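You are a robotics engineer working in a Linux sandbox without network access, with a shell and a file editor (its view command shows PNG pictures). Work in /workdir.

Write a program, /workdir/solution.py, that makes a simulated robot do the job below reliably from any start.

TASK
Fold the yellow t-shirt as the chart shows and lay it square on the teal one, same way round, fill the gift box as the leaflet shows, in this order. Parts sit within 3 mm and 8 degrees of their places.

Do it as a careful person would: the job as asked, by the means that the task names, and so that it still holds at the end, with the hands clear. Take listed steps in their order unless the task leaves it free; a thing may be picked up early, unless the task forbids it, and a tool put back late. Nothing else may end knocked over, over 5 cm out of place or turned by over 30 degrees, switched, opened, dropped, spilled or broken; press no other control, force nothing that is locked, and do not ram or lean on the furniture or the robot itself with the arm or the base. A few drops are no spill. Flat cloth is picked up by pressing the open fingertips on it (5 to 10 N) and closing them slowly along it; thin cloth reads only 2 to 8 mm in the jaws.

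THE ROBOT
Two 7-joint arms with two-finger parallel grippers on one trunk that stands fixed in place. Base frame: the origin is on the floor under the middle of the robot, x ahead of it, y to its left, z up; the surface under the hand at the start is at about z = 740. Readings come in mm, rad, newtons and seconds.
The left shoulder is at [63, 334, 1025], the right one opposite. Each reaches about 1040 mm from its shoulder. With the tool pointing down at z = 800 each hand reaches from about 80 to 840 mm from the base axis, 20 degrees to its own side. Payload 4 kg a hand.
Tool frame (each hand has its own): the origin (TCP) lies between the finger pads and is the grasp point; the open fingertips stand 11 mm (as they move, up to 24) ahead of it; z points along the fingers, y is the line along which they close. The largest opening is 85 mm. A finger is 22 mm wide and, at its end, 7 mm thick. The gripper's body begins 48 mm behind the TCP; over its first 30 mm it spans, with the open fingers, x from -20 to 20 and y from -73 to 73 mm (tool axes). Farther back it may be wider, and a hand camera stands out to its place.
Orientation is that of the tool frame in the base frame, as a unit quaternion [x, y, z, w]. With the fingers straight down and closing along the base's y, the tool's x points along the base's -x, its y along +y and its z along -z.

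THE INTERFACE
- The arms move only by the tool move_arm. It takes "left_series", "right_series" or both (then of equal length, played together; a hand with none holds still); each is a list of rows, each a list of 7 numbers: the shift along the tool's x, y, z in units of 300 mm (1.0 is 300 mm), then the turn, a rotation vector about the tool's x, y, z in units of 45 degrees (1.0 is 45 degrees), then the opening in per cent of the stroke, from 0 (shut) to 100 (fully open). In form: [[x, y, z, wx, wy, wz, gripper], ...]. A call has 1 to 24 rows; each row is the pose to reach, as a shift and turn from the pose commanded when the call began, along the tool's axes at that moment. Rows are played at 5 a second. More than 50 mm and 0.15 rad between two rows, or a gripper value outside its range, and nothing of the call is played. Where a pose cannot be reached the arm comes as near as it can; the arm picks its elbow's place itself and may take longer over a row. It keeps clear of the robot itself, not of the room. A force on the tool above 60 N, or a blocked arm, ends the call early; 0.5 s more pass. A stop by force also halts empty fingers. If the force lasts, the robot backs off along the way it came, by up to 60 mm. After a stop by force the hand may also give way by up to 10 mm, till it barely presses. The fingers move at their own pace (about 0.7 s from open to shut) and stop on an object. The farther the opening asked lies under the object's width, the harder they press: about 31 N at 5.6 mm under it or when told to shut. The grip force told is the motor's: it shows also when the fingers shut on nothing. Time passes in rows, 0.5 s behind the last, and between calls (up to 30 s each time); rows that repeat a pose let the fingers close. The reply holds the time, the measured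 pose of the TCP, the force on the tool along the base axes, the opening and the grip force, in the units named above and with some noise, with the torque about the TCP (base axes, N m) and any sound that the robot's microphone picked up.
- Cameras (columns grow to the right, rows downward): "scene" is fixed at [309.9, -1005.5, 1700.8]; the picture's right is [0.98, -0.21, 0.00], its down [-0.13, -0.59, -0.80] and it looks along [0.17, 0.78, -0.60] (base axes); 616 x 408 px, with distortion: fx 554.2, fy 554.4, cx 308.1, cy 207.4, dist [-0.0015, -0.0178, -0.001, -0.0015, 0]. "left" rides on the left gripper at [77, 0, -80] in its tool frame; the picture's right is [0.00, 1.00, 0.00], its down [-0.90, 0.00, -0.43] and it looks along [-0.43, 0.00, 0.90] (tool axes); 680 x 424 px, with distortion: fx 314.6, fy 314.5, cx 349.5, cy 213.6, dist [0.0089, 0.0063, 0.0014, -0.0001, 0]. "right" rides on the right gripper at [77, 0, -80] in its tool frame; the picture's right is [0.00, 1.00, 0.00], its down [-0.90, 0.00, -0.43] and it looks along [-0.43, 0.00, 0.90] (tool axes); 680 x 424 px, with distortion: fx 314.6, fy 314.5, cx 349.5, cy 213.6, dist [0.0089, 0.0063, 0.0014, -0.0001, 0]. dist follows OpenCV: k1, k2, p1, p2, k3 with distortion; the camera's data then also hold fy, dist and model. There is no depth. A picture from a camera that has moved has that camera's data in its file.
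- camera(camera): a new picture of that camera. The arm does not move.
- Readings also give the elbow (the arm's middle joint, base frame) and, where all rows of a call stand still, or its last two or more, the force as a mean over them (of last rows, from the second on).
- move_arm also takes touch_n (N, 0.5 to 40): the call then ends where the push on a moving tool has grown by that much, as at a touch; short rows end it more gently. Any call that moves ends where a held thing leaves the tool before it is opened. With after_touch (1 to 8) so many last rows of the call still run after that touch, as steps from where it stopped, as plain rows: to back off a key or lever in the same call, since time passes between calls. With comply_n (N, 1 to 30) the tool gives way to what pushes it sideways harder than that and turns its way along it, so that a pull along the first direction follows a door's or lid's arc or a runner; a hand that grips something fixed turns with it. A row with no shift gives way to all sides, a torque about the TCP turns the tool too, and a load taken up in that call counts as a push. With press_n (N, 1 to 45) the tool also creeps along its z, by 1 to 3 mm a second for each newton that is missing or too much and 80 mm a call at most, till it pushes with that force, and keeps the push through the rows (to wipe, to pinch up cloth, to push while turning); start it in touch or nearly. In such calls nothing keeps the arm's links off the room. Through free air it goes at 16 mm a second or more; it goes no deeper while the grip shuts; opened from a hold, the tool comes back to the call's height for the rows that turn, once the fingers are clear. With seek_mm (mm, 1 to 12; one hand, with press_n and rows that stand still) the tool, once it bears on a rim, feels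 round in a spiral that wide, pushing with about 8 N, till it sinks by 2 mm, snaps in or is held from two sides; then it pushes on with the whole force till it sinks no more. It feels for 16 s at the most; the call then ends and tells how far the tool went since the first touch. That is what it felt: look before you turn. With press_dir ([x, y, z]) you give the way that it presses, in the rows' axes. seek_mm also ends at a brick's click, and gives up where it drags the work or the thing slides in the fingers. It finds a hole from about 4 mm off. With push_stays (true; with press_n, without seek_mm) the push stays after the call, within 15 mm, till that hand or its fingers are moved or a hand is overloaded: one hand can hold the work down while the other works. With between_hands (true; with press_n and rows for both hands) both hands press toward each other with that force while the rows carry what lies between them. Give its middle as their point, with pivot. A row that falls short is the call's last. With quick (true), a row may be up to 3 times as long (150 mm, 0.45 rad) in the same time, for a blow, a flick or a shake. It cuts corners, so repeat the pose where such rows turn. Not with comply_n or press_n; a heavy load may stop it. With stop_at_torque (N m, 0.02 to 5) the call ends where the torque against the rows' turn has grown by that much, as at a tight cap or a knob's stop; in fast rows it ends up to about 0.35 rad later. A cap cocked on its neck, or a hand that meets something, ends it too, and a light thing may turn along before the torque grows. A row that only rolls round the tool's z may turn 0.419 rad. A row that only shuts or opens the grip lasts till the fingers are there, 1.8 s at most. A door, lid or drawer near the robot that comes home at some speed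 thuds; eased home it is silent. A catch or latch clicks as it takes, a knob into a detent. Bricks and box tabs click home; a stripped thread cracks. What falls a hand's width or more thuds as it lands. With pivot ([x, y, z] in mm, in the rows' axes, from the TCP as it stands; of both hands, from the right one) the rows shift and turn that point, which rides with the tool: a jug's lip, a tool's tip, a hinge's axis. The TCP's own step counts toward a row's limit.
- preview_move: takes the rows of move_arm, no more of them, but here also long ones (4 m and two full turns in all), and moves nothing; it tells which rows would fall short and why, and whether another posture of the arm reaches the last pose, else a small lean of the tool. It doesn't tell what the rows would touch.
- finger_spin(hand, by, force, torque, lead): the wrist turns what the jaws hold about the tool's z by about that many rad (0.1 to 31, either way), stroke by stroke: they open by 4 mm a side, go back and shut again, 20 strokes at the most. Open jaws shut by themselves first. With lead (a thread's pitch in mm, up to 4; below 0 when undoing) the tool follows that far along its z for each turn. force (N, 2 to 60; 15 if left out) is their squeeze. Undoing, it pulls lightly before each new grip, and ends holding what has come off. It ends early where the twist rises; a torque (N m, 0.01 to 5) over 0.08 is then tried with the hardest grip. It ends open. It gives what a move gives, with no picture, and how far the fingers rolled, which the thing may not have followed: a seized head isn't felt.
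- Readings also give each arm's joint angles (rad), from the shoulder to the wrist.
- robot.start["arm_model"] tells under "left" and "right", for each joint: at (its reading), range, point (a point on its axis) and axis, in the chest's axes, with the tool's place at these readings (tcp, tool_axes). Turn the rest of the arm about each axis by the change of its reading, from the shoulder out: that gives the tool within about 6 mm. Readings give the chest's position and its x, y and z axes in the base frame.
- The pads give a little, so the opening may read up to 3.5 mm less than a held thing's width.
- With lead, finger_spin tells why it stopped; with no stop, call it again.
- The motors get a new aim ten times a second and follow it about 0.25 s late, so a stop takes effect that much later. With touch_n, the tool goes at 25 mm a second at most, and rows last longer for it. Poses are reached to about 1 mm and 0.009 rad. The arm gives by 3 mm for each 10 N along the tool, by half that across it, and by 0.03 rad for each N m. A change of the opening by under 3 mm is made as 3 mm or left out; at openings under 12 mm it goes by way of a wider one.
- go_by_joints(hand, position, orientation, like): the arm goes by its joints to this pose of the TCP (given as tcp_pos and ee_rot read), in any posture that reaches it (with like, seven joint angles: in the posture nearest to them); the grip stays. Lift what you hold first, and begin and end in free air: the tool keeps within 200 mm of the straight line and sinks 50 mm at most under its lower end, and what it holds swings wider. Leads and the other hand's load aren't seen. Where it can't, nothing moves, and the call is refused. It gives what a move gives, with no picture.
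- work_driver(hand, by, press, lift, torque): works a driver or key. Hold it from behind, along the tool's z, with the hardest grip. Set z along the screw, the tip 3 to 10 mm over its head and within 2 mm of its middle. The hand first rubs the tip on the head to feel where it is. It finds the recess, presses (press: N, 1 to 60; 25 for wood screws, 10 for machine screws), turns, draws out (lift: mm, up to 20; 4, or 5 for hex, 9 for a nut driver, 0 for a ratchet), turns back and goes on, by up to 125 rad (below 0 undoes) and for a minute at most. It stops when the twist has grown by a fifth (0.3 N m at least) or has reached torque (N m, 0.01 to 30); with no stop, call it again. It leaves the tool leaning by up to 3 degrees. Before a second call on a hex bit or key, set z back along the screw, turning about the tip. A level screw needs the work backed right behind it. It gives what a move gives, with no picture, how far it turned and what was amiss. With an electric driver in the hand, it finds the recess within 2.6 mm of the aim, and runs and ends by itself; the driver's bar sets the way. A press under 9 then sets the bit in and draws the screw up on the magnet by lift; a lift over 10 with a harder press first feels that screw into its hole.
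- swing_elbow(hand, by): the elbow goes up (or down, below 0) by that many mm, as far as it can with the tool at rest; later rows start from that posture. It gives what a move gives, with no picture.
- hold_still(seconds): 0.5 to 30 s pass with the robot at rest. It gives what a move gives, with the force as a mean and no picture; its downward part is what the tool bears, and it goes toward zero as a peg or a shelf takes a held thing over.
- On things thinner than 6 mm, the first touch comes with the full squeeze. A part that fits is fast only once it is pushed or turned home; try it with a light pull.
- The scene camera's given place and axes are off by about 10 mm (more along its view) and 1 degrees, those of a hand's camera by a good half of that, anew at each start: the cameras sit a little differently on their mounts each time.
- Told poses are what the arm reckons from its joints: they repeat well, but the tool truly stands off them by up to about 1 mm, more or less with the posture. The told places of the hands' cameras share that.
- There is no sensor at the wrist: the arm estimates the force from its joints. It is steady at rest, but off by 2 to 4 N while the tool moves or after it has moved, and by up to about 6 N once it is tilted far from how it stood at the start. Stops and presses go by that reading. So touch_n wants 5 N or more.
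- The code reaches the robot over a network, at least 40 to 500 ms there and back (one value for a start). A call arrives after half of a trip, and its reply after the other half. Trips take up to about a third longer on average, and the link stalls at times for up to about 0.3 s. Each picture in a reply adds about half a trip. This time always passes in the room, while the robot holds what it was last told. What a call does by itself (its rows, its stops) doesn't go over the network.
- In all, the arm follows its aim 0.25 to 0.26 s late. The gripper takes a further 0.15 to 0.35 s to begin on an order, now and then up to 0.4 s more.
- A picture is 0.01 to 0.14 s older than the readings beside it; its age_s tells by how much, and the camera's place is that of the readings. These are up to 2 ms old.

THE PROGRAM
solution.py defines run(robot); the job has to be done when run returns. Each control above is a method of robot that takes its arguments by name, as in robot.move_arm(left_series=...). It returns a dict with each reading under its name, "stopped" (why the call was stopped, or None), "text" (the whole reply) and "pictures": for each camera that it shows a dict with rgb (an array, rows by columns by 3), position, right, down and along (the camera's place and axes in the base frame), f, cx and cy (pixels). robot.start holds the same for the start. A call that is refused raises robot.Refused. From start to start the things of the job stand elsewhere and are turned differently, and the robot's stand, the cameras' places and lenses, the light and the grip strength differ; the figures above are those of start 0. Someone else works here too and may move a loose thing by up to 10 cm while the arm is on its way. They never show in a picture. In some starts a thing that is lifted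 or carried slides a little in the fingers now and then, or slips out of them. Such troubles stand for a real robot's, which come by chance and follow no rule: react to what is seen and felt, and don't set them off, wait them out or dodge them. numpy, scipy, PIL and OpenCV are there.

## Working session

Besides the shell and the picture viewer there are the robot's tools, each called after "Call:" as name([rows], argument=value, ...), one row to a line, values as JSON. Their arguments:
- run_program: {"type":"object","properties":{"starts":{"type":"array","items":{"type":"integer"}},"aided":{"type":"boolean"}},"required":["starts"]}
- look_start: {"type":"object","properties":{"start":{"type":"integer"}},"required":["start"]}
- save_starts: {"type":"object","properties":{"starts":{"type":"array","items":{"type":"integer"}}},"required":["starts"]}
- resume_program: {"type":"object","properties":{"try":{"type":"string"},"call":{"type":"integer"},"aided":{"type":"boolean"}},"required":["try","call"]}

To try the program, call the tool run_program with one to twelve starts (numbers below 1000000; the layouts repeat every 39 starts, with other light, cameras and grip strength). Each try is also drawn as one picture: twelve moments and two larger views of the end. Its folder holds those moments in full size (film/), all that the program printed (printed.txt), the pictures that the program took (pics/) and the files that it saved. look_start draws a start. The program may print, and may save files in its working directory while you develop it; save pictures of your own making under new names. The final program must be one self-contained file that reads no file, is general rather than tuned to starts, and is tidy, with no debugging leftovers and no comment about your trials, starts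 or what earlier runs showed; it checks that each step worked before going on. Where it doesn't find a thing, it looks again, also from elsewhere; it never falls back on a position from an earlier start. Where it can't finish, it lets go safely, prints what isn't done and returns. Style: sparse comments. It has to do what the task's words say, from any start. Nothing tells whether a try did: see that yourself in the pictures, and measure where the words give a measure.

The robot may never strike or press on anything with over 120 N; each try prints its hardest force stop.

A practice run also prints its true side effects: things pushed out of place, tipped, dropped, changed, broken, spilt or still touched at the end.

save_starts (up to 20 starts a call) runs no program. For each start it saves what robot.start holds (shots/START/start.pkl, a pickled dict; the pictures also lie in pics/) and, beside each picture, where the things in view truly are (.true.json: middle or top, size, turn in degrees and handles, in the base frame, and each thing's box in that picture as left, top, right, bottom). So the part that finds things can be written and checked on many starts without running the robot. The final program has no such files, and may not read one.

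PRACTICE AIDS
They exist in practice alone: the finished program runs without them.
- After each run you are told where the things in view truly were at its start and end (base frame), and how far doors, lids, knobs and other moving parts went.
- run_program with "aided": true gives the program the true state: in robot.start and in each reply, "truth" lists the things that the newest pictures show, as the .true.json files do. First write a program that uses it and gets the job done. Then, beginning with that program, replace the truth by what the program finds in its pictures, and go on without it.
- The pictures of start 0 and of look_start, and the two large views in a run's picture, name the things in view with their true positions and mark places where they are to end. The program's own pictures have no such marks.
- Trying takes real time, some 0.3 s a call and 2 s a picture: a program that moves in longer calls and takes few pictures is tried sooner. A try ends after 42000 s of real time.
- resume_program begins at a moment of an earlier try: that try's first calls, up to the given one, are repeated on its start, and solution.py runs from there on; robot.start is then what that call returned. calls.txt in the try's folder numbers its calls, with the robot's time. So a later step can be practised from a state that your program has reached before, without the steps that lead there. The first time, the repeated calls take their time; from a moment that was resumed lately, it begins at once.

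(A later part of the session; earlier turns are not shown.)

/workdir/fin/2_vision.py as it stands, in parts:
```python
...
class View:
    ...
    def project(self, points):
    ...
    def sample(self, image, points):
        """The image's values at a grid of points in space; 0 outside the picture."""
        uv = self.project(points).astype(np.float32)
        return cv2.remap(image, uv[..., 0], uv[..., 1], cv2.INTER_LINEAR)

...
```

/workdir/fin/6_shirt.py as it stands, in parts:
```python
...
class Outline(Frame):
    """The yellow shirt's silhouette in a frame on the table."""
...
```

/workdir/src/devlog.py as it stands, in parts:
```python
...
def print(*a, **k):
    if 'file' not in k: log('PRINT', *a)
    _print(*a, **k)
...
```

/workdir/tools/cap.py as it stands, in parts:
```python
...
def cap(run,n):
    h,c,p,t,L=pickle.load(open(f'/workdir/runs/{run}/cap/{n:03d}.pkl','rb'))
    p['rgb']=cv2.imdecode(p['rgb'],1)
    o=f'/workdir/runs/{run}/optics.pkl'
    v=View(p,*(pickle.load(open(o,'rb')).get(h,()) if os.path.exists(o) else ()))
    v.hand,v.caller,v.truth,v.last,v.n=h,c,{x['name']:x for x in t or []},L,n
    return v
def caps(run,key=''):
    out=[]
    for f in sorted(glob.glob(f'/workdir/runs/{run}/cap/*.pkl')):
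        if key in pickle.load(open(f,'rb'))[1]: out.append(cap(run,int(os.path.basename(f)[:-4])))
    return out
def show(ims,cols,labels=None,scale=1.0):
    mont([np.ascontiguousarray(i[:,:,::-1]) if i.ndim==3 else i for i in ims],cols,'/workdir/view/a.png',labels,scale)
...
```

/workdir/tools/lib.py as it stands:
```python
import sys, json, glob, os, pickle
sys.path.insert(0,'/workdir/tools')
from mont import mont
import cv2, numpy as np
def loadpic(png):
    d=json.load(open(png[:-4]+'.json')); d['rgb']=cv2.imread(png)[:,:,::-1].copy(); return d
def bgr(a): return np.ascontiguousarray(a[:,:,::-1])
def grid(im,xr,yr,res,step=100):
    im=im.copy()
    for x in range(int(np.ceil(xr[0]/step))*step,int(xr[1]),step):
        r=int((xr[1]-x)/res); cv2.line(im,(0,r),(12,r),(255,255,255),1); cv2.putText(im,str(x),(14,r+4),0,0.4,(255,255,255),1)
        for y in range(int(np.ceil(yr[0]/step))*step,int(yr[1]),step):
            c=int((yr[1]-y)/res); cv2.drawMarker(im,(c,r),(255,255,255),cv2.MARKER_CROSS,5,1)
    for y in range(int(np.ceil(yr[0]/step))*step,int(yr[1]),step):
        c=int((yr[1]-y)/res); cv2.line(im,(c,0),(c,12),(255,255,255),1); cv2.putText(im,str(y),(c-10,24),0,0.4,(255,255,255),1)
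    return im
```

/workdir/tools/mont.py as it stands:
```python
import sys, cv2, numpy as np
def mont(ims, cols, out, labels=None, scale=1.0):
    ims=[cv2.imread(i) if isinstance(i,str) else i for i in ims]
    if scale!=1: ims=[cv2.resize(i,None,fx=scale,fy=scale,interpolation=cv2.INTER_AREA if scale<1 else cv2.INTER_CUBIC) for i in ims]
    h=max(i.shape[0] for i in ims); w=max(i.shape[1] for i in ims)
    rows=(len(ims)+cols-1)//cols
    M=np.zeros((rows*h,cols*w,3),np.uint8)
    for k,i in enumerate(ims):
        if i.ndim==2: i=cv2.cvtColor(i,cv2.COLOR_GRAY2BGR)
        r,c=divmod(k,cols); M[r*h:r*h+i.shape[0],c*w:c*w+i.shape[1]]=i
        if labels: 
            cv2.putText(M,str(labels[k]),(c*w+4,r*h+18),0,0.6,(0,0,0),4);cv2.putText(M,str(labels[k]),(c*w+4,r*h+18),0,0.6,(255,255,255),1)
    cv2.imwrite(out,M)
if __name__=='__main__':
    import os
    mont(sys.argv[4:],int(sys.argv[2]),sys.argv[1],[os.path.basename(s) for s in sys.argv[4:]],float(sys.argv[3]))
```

Call:
run_program(starts=[3,5,12,15], aided=true)

```text
start 3: the program crashed; ended at 263 s after 139 calls; force stops 0; side effects: none; picture: runs/024_start3/film.png
truly, at the start (base frame, mm): yellow t-shirt middle [701.0, 305.0, 761.0], its own corners (two of the hem, then the upper outer ends) [[668.0, 290.0, 750.0], [691.0, 305.0, 741.0], [738.0, 264.0, 741.0], [609.0, 338.0, 741.0]], the middle of its top edge [720.0, 362.0, 743.0], 22% lying open; small glasses case middle [446.0, -35.0, 759.0], turned -37.0 degrees; strap tin middle [527.0, -340.0, 757.0], turned 36.0 degrees; lens mist bottle middle [551.0, -203.0, 783.0], turned -74.0 degrees; sun stick middle [494.0, -407.0, 771.0], turned -70.0 degrees; wipes box middle [689.0, 61.0, 770.0], turned -51.0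 degrees; blue cloth middle [666.0, -492.0, 762.0], its own corners [[679.0, -545.0, 740.0], [778.0, -497.0, 740.0], [721.0, -546.0, 771.0], [630.0, -425.0, 740.0]], 20% lying open; gift box middle [720.0, -230.0, 754.0], turned -90.0 degrees
truly, at the end (base frame, mm): yellow t-shirt middle [548.0, 243.0, 749.0], its own corners (two of the hem, then the upper outer ends) [[772.0, 266.0, 754.0], [771.0, 226.0, 753.0], [470.0, 215.0, 751.0], [465.0, 278.0, 764.0]], the middle of its top edge [349.0, 245.0, 742.0], 48% lying open; small glasses case middle [400.0, -625.0, 759.0], turned -131.0 degrees; strap tin middle [527.0, -340.0, 757.0], turned 36.0 degrees; lens mist bottle middle [551.0, -203.0, 783.0], turned -74.0 degrees; sun stick middle [494.0, -407.0, 771.0], turned -70.0 degrees; wipes box middle [465.0, -174.0, 770.0], turned -105.0 degrees; folded teal t-shirt middle [717.0, -175.0, 754.0], turned -90.0 degrees; gift box middle [720.0, -230.0, 754.0], turned -90.0 degrees
Traceback (most recent call last):
  File "solution.py", line 1320, in run
    fold_hem(bench, body)
    ~~~~~~~~^^^^^^^^^^^^^
  File "solution.py", line 1192, in fold_hem
    plans = choose(arms, {hand: [plan(k, *stance) for stance in stances(hand, [corner_grip(shirt, k, down(0)).p], shirt.yaw + 15 * k)]
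  File "solution.py", line 1278, in wrapped
    r = f(*a, **k); log('   ', name, *show(r, *a)); return r
  File "solution.py", line 993, in choose
    raise Fault("the shirt cannot be reached where it lies")
<run_path>.Fault: the shirt cannot be reached where it lies

start 5: the program crashed; ended at 127 s after 70 calls; force stops 0; side effects: gb tee is still touched; picture: runs/024_start5/film.png
truly, at the start (base frame, mm): yellow t-shirt middle [790.0, 206.0, 761.0], its own corners (two of the hem, then the upper outer ends) [[755.0, 217.0, 750.0], [783.0, 213.0, 741.0], [791.0, 150.0, 741.0], [743.0, 292.0, 741.0]], the middle of its top edge [842.0, 235.0, 743.0], 22% lying open; small glasses case middle [537.0, -241.0, 759.0], turned 75.0 degrees; strap tin middle [562.0, -63.0, 757.0], turned -29.0 degrees; lens mist bottle middle [569.0, -376.0, 783.0], turned -76.0 degrees; sun stick middle [598.0, -150.0, 771.0], turned 143.0 degrees; wipes box middle [636.0, 7.0, 770.0], turned -13.0 degrees; gift box middle [770.0, -280.0, 754.0], turned -90.0 degrees; folded teal t-shirt middle [767.0, -225.0, 754.0], turned -90.0 degrees
truly, at the end (base frame, mm): yellow t-shirt middle [572.0, 300.0, 1218.0], its own corners (two of the hem, then the upper outer ends) [[618.0, 287.0, 1166.0], [578.0, 346.0, 1013.0], [574.0, 272.0, 1014.0], [565.0, 295.0, 1430.0]], the middle of its top edge [647.0, 307.0, 1219.0], 12% lying open; small glasses case middle [537.0, -241.0, 759.0], turned 75.0 degrees; strap tin middle [495.0, -444.0, 757.0], turned -81.0 degrees; lens mist bottle middle [569.0, -376.0, 783.0], turned -76.0 degrees; sun stick middle [598.0, -150.0, 771.0], turned 143.0 degrees; wipes box middle [421.0, -599.0, 770.0], turned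 -127.0 degrees
Traceback (most recent call last):
  File "solution.py", line 1310, in run
    tip = lowest_tip(arms, -40)
  File "solution.py", line 1278, in wrapped
    r = f(*a, **k); log('   ', name, *show(r, *a)); return r
  File "solution.py", line 1084, in lowest_tip
    arms.move("right", *side_view(angle), wait=1)
    ~~~~~~~~~^^^^^^^^^^^^^^^^^^^^^^^^^^^^^^^^^^^^
  File "solution.py", line 533, in move
    return self.go({hand: (p, rot, opening)}, **options)
           ~~~~~~~^^^^^^^^^^^^^^^^^^^^^^^^^^^^^^^^^^^^^^
  File "solution.py", line 529, in go
    return self.play({hand: [(*pose, end[2]) for pose in between(hand, self.pose[hand], end, n)] + [end] * wait
           ~~~~~~~~~^^^^^^^^^^^^^^^^^^^^^^^^^^^^^^^^^^^^^^^^^^^^^^^^^^^^^^^^^^^^^^^^^^^^^^^^^^^^^^^^^^^^^^^^^^^
  File "solution.py", line 516, in play
    raise Fault(trouble)
<run_path>.Fault: stopped in row 2 (right hand): the arm was blocked (upper arm on something outside); the commanded pose is now the measured one

start 12: the program crashed; ended at 193 s after 86 calls; force stops 0; side effects: none; picture: runs/024_start12/film.png
truly, at the start (base frame, mm): yellow t-shirt middle [606.0, 87.0, 761.0], its own corners (two of the hem, then the upper outer ends) [[570.0, 83.0, 750.0], [597.0, 90.0, 741.0], [630.0, 37.0, 741.0], [527.0, 146.0, 741.0]], the middle of its top edge [641.0, 136.0, 743.0], 23% lying open; small glasses case middle [484.0, -270.0, 759.0], turned 5.0 degrees; strap tin middle [635.0, -130.0, 757.0], turned -144.0 degrees; lens mist bottle middle [350.0, -355.0, 783.0], turned -93.0 degrees; sun stick middle [426.0, -165.0, 771.0], turned -84.0 degrees; wipes box middle [465.0, -416.0, 770.0], turned 37.0 degrees; folded teal t-shirt middle [667.0, -325.0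, 754.0], turned -90.0 degrees; gift box middle [670.0, -380.0, 754.0], turned -90.0 degrees
truly, at the end (base frame, mm): yellow t-shirt middle [365.0, 74.0, 752.0], its own corners (two of the hem, then the upper outer ends) [[549.0, 116.0, 742.0], [357.0, -114.0, 742.0], [337.0, -131.0, 758.0], [313.0, 280.0, 741.0]], the middle of its top edge [426.0, 68.0, 755.0], 42% lying open; small glasses case middle [480.0, -246.0, 759.0], turned 7.0 degrees; strap tin middle [421.0, -600.0, 757.0], turned 160.0 degrees; lens mist bottle middle [336.0, -324.0, 754.0], turned -156.0 degrees; sun stick middle [465.0, -525.0, 771.0], turned -104.0 degrees; wipes box middle [515.0, -352.0, 770.0], turned 31.0 degrees; folded teal t-shirt middle [667.0, -325.0, 754.0], turned -90.0 degrees; gift box middle [670.0, -380.0, 754.0], turned -90.0 degrees
Traceback (most recent call last):
  File "solution.py", line 1315, in run
    lay_by_hem(bench, body)
    ~~~~~~~~~~^^^^^^^^^^^^^
  File "solution.py", line 1113, in lay_by_hem
    for cost, rot in stances(hand, [corner_grip(body, k, down(0)).p], body.yaw + 30 * k)]
                                    ~~~~~~~~~~~^^^^^^^^^^^^^^^^^^
  File "solution.py", line 1003, in corner_grip
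    side = shirt.side(k, shirt.end(1) - 30)
           ^^^^^^^^^^
AttributeError: 'NoneType' object has no attribute 'side'

start 15: the program crashed; ended at 119 s after 69 calls; force stops 0; side effects: gb tee is still touched; picture: runs/024_start15/film.png
truly, at the start (base frame, mm): yellow t-shirt middle [596.0, 487.0, 761.0], its own corners (two of the hem, then the upper outer ends) [[562.0, 500.0, 750.0], [589.0, 494.0, 741.0], [592.0, 431.0, 741.0], [556.0, 576.0, 741.0]], the middle of its top edge [650.0, 511.0, 743.0], 23% lying open; small glasses case middle [424.0, 112.0, 759.0], turned 122.0 degrees; strap tin middle [324.0, -43.0, 757.0], turned 92.0 degrees; lens mist bottle middle [471.0, -180.0, 783.0], turned -168.0 degrees; sun stick middle [480.0, -92.0, 771.0], turned -97.0 degrees; wipes box middle [490.0, 307.0, 770.0], turned 41.0 degrees; gift box middle [670.0, -30.0, 754.0], turned -90.0 degrees; folded teal t-shirt middle [667.0, 25.0, 754.0], turned -90.0 degrees; blue cloth middle [616.0, -292.0, 762.0], its own corners [[629.0, -345.0, 740.0], [728.0, -297.0, 740.0], [671.0, -346.0, 771.0], [580.0, -225.0, 740.0]], 20% lying open
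truly, at the end (base frame, mm): yellow t-shirt middle [574.0, 299.0, 1216.0], its own corners (two of the hem, then the upper outer ends) [[608.0, 301.0, 1162.0], [567.0, 346.0, 1011.0], [588.0, 257.0, 1015.0], [567.0, 296.0, 1431.0]], the middle of its top edge [643.0, 336.0, 1218.0], 12% lying open; small glasses case middle [391.0, -290.0, 759.0], turned 97.0 degrees; strap tin middle [324.0, -43.0, 757.0], turned 92.0 degrees; lens mist bottle middle [471.0, -180.0, 783.0], turned -168.0 degrees; sun stick middle [480.0, -92.0, 771.0], turned -97.0 degrees; folded teal t-shirt middle [667.0, 25.0, 754.0], turned -90.0 degrees; gift box middle [670.0, -30.0, 754.0], turned -90.0 degrees
Traceback (most recent call last):
  File "solution.py", line 1310, in run
    tip = lowest_tip(arms, -40)
  File "solution.py", line 1278, in wrapped
    r = f(*a, **k); log('   ', name, *show(r, *a)); return r
  File "solution.py", line 1084, in lowest_tip
    arms.move("right", *side_view(angle), wait=1)
    ~~~~~~~~~^^^^^^^^^^^^^^^^^^^^^^^^^^^^^^^^^^^^
  File "solution.py", line 533, in move
    return self.go({hand: (p, rot, opening)}, **options)
           ~~~~~~~^^^^^^^^^^^^^^^^^^^^^^^^^^^^^^^^^^^^^^
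  File "solution.py", line 529, in go
    return self.play({hand: [(*pose, end[2]) for pose in between(hand, self.pose[hand], end, n)] + [end] * wait
           ~~~~~~~~~^^^^^^^^^^^^^^^^^^^^^^^^^^^^^^^^^^^^^^^^^^^^^^^^^^^^^^^^^^^^^^^^^^^^^^^^^^^^^^^^^^^^^^^^^^^
  File "solution.py", line 516, in play
    raise Fault(trouble)
<run_path>.Fault: a pose was out of reach
```

```bash
cd /workdir; for s in 5 15; do tail -7 runs/024_start$s/log.txt | cut -c1-600; echo; done; grep -A200 "^cuff" runs/024_start3/log.txt | grep -v "^[0-9]* t[0-9]* r[0-9]* \(move\|came\)" | cut -c1-330 | head -60; echo; grep -A200 "^cuff" runs/024_start12/log.txt | cut -c1-250 | head -40; grep -n "!!\|PRINT" runs/024_start12/log.txt | cut -c1-400
```

```text
64 t117 r274 move carry:1050<hang_by_cuff:1071 | l [729.3, 282.6, 1000.2] F[0, 0, 0] w5.6 g21
65 t122 r357 move carry:1050<hang_by_cuff:1072 | l [540.1, 289.4, 1450.3] F[-3, 0, -3] w5.2 g20 | r [611.3, 83.2, 965.3] F[2, 1, 2] w85.1 g0
66 t123 r368 move lowest_tip:1084<run:1310 | r [611.3, 83.2, 965.3] F[2, 1, 3] w85.1 g0
67 t123 r370 came lowest_tip:1085<run:1310 right
68 t126 r394 move lowest_tip:1084<run:1310 | r [509.7, 90.2, 965.9] F[4, 1, 4] w85.1 g0
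69 t126 r395 came lowest_tip:1085<run:1310 right
70 t127 r406 move lowest_tip:1084<run:1310 | r [509.4, 88.5, 970.4] F[2, 3, 3] w85.1 g0 !! the right upper arm leant on something, up to 59 N / hardest press of base, trunk or arm so far: 59 N / stops so far: 1 / stopped in row 2 (right hand): the arm was blocked (upper arm on something outside); the commanded pose is now the measured one

63 t107 r245 move carry:1050<hang_by_cuff:1071 | l [541.1, 570.2, 1000.3] F[1, 1, 0] w6.1 g13
64 t113 r327 move carry:1050<hang_by_cuff:1072 | l [540.1, 290.1, 1449.5] F[0, 3, 0] w4.0 g43 | r [611.6, 83.2, 964.8] F[0, -1, 0] w85.3 g0
65 t114 r345 move lowest_tip:1084<run:1310 | r [611.6, 83.2, 964.8] F[0, -1, 0] w85.3 g0
66 t114 r346 came lowest_tip:1085<run:1310 right
67 t117 r390 move lowest_tip:1084<run:1310 | r [510.3, 89.7, 965.8] F[0, 0, -1] w85.3 g0
68 t117 r391 came lowest_tip:1085<run:1310 right
69 t119 r412 move lowest_tip:1084<run:1310 | r [448.7, 127.7, 964.9] F[0, -1, -1] w85.3 g0 !! right hand out of reach, approached as far as the arm can: row 4 (row 4: joint 5, 7 at its end (1 is at the shoulder); short by 26.0 mm and 0.122 rad)

cuff 0.0 [597.2, 318.5, 740.0] 3.3
56 preview every row is in reach
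    choose ('left', 0, np.float64(3.0), 0)
    lowest_tip [578.1, 259.9, 1038.0] [[616.0, 284.0, 1165.0], [577.0, 344.0, 1012.0], [575.0, 265.0, 1019.0], [564.0, 295.0, 1432.0], [655.0, 297.0, 1223.0]] 1455.0 0.12
82 t167 r698 go_b home:552<travel:565 | l [485.8, 244.7, 1270.2] F[-2, -1, 1] w84.7 g0
laid [[648.0, 402.0, 746.0], [656.0, 102.0, 750.0], [355.0, 19.0, 745.0], [376.0, 442.0, 745.0], [469.0, 210.0, 761.0]] 777.0 0.69
84 preview every row is in reach
    choose ('left', 7, np.float64(-60.0), 0) ('right', 6, np.float64(60.0), 8)
FLAT [558.1, 242.5, 0.0] -1.03 0 143163
   sides [[141, -157], [228, -201], [162, -162], [161, -160], [160, -160]] ends -220.0 220.0 [[767.0, 398.0, 744.0], [764.0, 93.0, 750.0], [472.0, 80.0, 747.0], [460.0, 466.0, 746.0], [348.0, 244.0, 742.0]] 770.0 0.95
98 preview every row is in reach
    choose ('left', 14, np.float64(-1.0), 36) ('right', 61, np.float64(44.0), 36)
    crease 76.0
    crease 82.0
    crease 81.0
    crease 83.0
    crease 80.5
    crease 83.0
118 t237 r1152 go_b home:552<travel:565 | l [489.0, 242.6, 1270.4] F[-1, -1, 1] w85.1 g0
   sides [[79, -155], [80, -198], [82, -161], [87, -158], [87, -156]] ends -217.0 219.0 [[771.0, 270.0, 755.0], [766.0, 95.0, 750.0], [472.0, 80.0, 747.0], [464.0, 279.0, 764.0], [349.0, 245.0, 742.0]] 778.0 0.72
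120 preview every row is in reach
    choose ('left', 4, np.float64(-1.0), 8) ('right', 10, np.float64(-1.0), 12)
    crease 80.0
    crease 77.0
    crease 81.0
    crease 78.0
    crease 82.0
    crease 80.0
   sides [[79, -85], [79, -81], [81, -79], [85, -81], [83, -82]] ends -217.0 219.0 [[772.0, 266.0, 754.0], [771.0, 226.0, 753.0], [470.0, 215.0, 751.0], [465.0, 278.0, 764.0], [349.0, 245.0, 742.0]] 788.0 0.48

cuff 0.04 [512.6, 131.5, 740.0] -12.55
60 preview every row is in reach
    choose ('left', 1, np.float64(-13.0), 0)
61 t136 r108 move pinch:1031<hang_by_cuff:1069 | l [518.7, 130.2, 811.5] F[-2, -1, -3] w33.9 g0
62 t138 r119 move pinch:1032<hang_by_cuff:1069 | l [518.8, 130.6, 767.4] F[-2, 0, -1] w33.9 g0
63 t144 r217 move pinch:1037<hang_by_cuff:1069 | l [519.1, 130.1, 768.2] F[-2, 0, 2] w7.4 g7
64 t145 r239 move pinch:1038<hang_by_cuff:1069 | l [518.5, 130.7, 772.5] F[0, -1, -3] w7.0 g6
65 t147 r260 move squeeze:1024<pinch:1039 | l [518.7, 130.6, 772.8] F[0, -1, -3] w5.5 g26
66 t149 r282 move carry:1050<hang_by_cuff:1071 | l [517.7, 129.9, 1000.1] F[-1, -2, -4] w5.5 g25
67 t155 r368 move carry:1050<hang_by_cuff:1072 | l [540.1, 290.0, 1450.4] F[-3, -2, -4] w5.5 g25 | r [611.6, 83.2, 964.7] F[-2, -2, 2] w85.0 g0
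68 t156 r380 move lowest_tip:1084<run:1310 | r [611.6, 83.2, 964.7] F[-2, -2, 2] w85.0 g0
69 t156 r385 came lowest_tip:1085<run:1310 right
70 t160 r412 move lowest_tip:1084<run:1310 | r [509.7, 90.6, 965.0] F[0, -2, 2] w85.0 g0
71 t160 r417 came lowest_tip:1085<run:1310 right
72 t163 r444 move lowest_tip:1084<run:1310 | r [428.0, 140.6, 969.0] F[0, -1, -1] w85.0 g0
73 t163 r449 came lowest_tip:1085<run:1310 right
    lowest_tip [585.1, 282.4, 1041.0] [[633.0, 318.0, 1173.0], [551.0, 348.0, 1019.0], [596.0, 318.0, 1022.0], [574.0, 294.0, 1437.0], [634.0, 230.0, 1236.0]] 1459.0 0.12
74 t167 r486 move lay_by_cuffs:1100<run:1313 | r [585.5, 192.4, 1052.4] F[-2, -2, -1] w59.3 g0
75 t169 r513 move lay_by_cuffs:1101<run:1313 | r [585.1, 282.7, 1040.8] F[2, -1, 1] w59.3 g0
76 t171 r542 move lay_by_cuffs:1102<run:1313 | r [585.2, 282.6, 1040.7] F[2, -1, 1] w2.7 g36
77 t175 r587 move carry:1050<lay_by_cuffs:1104 | l [599.8, 224.7, 1280.5] F[-3, -1, -3] w5.1 g23 | r [599.7, -55.8, 1080.2] F[-1, -1, -1] w2.7 g36
78 t178 r620 move carry:1050<lay_by_cuffs:1106 | l [710.7, 297.7, 1099.1] F[-1, -1, -3] w4.7 g23 | r [708.9, -109.3, 1098.5] F[-2, -2, 1] w2.7 g36
79 t179 r642 move carry:1050<lay_by_cuffs:1106 | l [684.5, 297.2, 1019.4] F[0, 2, -3] w4.7 g23 | r [683.2, -108.1, 1020.4] F[-1, -2, 0] w2.7 g36
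80 t183 r680 move carry:1050<lay_by_cuffs:1106 | l [415.6, 297.0, 830.1] F[-1, -1, -2] w4.7 g23 | r [415.3, -107.2, 829.9] F[0, -2, 1] w2.7 g35
81 t184 r699 move carry:1050<lay_by_cuffs:1106 | l [319.0, 297.1, 789.4] F[0, 0, -2] w4.7 g22 | r [315.1, -107.7, 789.7] F[3, 0, 1] w2.7 g35
82 t186 r714 move leave:1056<lay_by_cuffs:1107 | l [318.9, 296.8, 789.4] F[0, 0, -2] w42.9 g0 | r [315.2, -107.4, 789.9] F[4, -1, 2] w42.9 g0
83 t187 r721 move leave:1057<lay_by_cuffs:1107 | l [318.9, 296.8, 789.4] F[0, 0, -2] w42.9 g0 | r [315.2, -107.4, 789.9] F[4, 0, 2] w42.9 g0
84 t189 r728 move rise:545<leave:1058 | l [318.5, 297.0, 859.9] F[0, 0, -3] w42.9 g0 | r [314.8, -107.5, 860.6] F[-2, -1, 0] w42.9 g0
85 t192 r732 move travel:560<overlook:961 | l [436.2, 94.7, 1270.0] F[-1, 0, -2] w85.0 g0 | r [414.9, -305.2, 1040.0] F[-1, -1, 0] w84.6 g0
86 t192 r733 came overlook:962<run:1314 left
laid [[549.0, 116.0, 742.0], [357.0, -114.0, 742.0], [337.0, -131.0, 758.0], [313.0, 280.0, 741.0], [426.0, 68.0, 755.0]] 778.0 0.42
```

```bash
cd /workdir; rm -f view/a.png; python3 - <<'EOF'
exec(open('/workdir/tools/cap.py').read().split("import os\nif __name__")[0])
ims=[];L=[]
for s in (3,12,5,15):
    vs=caps('024_start%d'%s,'lowest_tip')
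    vs+= [vs[-1]]*(3-len(vs))
    for v in vs:
        im=v.rgb.copy()
        for k,c in enumerate(v.truth['yellow t-shirt']['own_corners']):
            cv2.circle(im,tuple(v.project(c).astype(int).tolist()),4,[(0,0,255),(0,0,255),(255,0,0),(255,0,0)][k],-1)
        ims.append(im[:260,150:550]); L.append('%d %d'%(s,v.n))
    print(s,[np.round(v.last['right_joint angles'],2) for v in vs],[v.last['right_elbow'] for v in vs])
show(ims,3,L,1)
EOF
```

```text
3 [array([-0.2,  1.5, -1.1,  1.1, -0.5,  1. ,  2. ]), array([-0.4,  2. , -1.7,  2.1, -0.5, -0.4,  2.4]), array([ 0.2,  2.1, -1.7,  2.3,  0.3, -1.7,  2. ])] [[464.0, -438.9, 1070.0], [409.1, -501.9, 864.0], [423.1, -258.0, 824.2]]
12 [array([-0.2,  1.5, -1.2,  1.1, -0.5,  1. ,  2. ]), array([-0.4,  1.9, -1.7,  2.1, -0.4, -0.4,  2.3]), array([ 0.2,  2. , -1.7,  2.3,  0.3, -1.7,  2. ])] [[464.0, -442.0, 1061.0], [412.0, -506.0, 875.9], [432.0, -260.0, 839.9]]
5 [array([-0.2,  1.4, -1. ,  1.1, -0.7,  1. ,  2.1]), array([-0.4,  2.1, -1.9,  2.1, -0.7, -0.6,  2.7]), array([-0.4,  2.1, -1.9,  2.1, -0.7, -0.6,  2.7])] [[464.0, -423.1, 1099.0], [392.0, -477.0, 811.0], [392.0, -477.0, 811.0]]
15 [array([-0.2,  1.3, -0.8,  1.1, -0.9,  1.1,  2.2]), array([ 0.3,  0.9, -0. ,  2.1, -2.2,  1.5,  3. ]), array([ 0.3,  0.9, -0. ,  2.1, -2.2,  1.5,  3. ])] [[463.0, -401.0, 1124.9], [379.9, -229.1, 1277.8], [379.9, -229.1, 1277.8]]
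```

View /workdir/view/a.png

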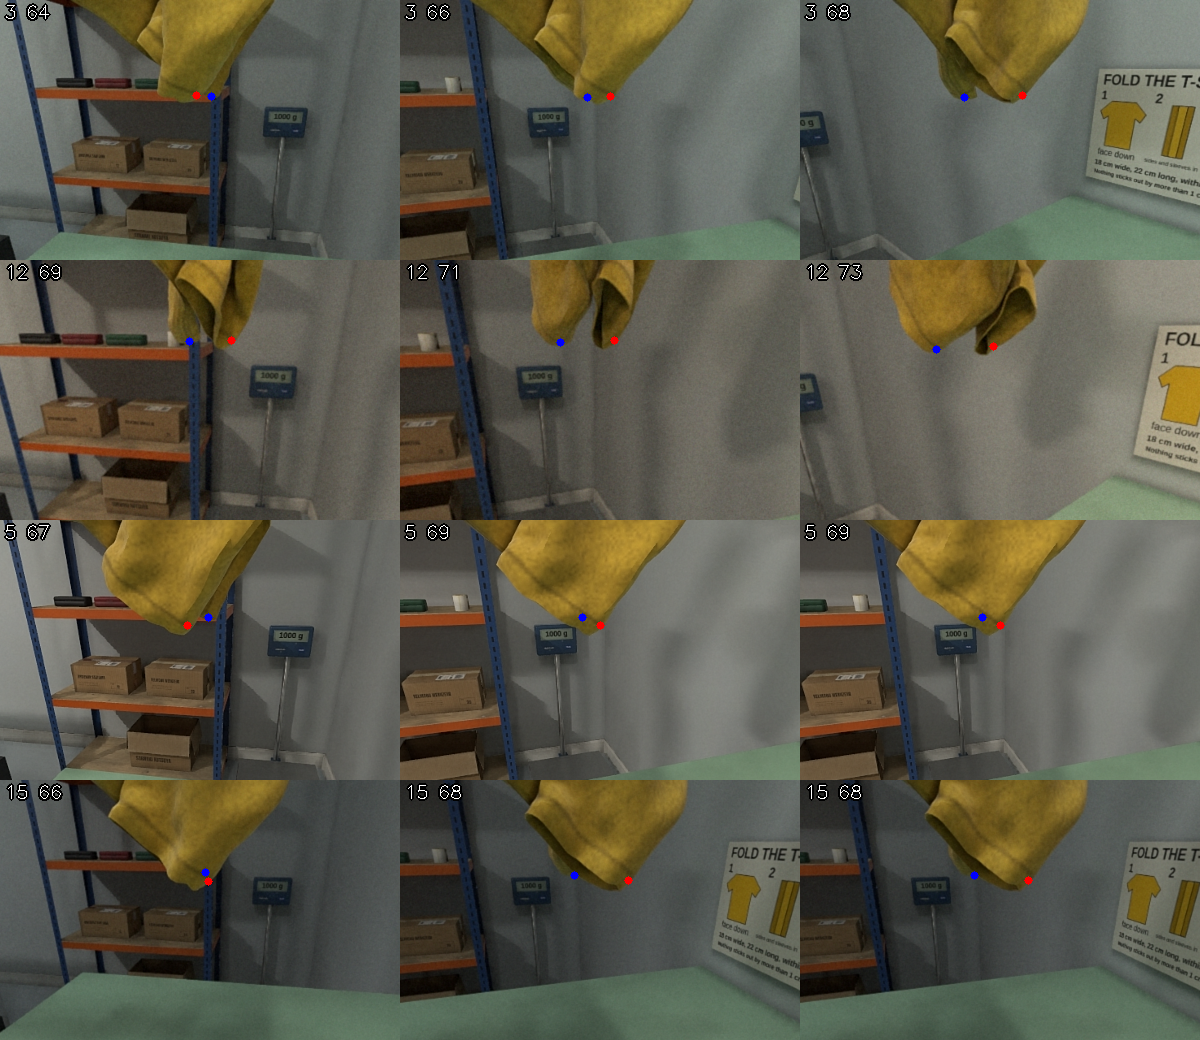

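```bash
cd /workdir; rm -f view/a.png; python3 - <<'EOF'
exec(open('/workdir/tools/cap.py').read().split("import os\nif __name__")[0])
ims=[];L=[]
for v in caps('024_start12','overlook')[-1:]+caps('024_start3','overlook')[2:]:
    o=Outline(v,v.truth['yellow t-shirt']['centre'],0)
    ims.append(cv2.resize(v.sample(v.rgb,o.grid)[::-1,::-1][110:690,110:690],(480,480))); L.append('%d'%(v.n))
f=cv2.imread('runs/024_start12/film.png')[:600,:,::-1]
ims.append(cv2.resize(f[200:400],(480*1,75)))
show(ims[:5],3,L,1)
EOF
python3 - <<'EOF'
import cv2,numpy as np
a=cv2.imread('/workdir/view/a.png'); f=cv2.imread('/workdir/runs/024_start12/film.png')[200:600]
f=cv2.resize(f,(a.shape[1],int(400*a.shape[1]/1280)))
cv2.imwrite('/workdir/view/a.png',np.vstack([a,f]))
EOF
```

```text
(no output)
```

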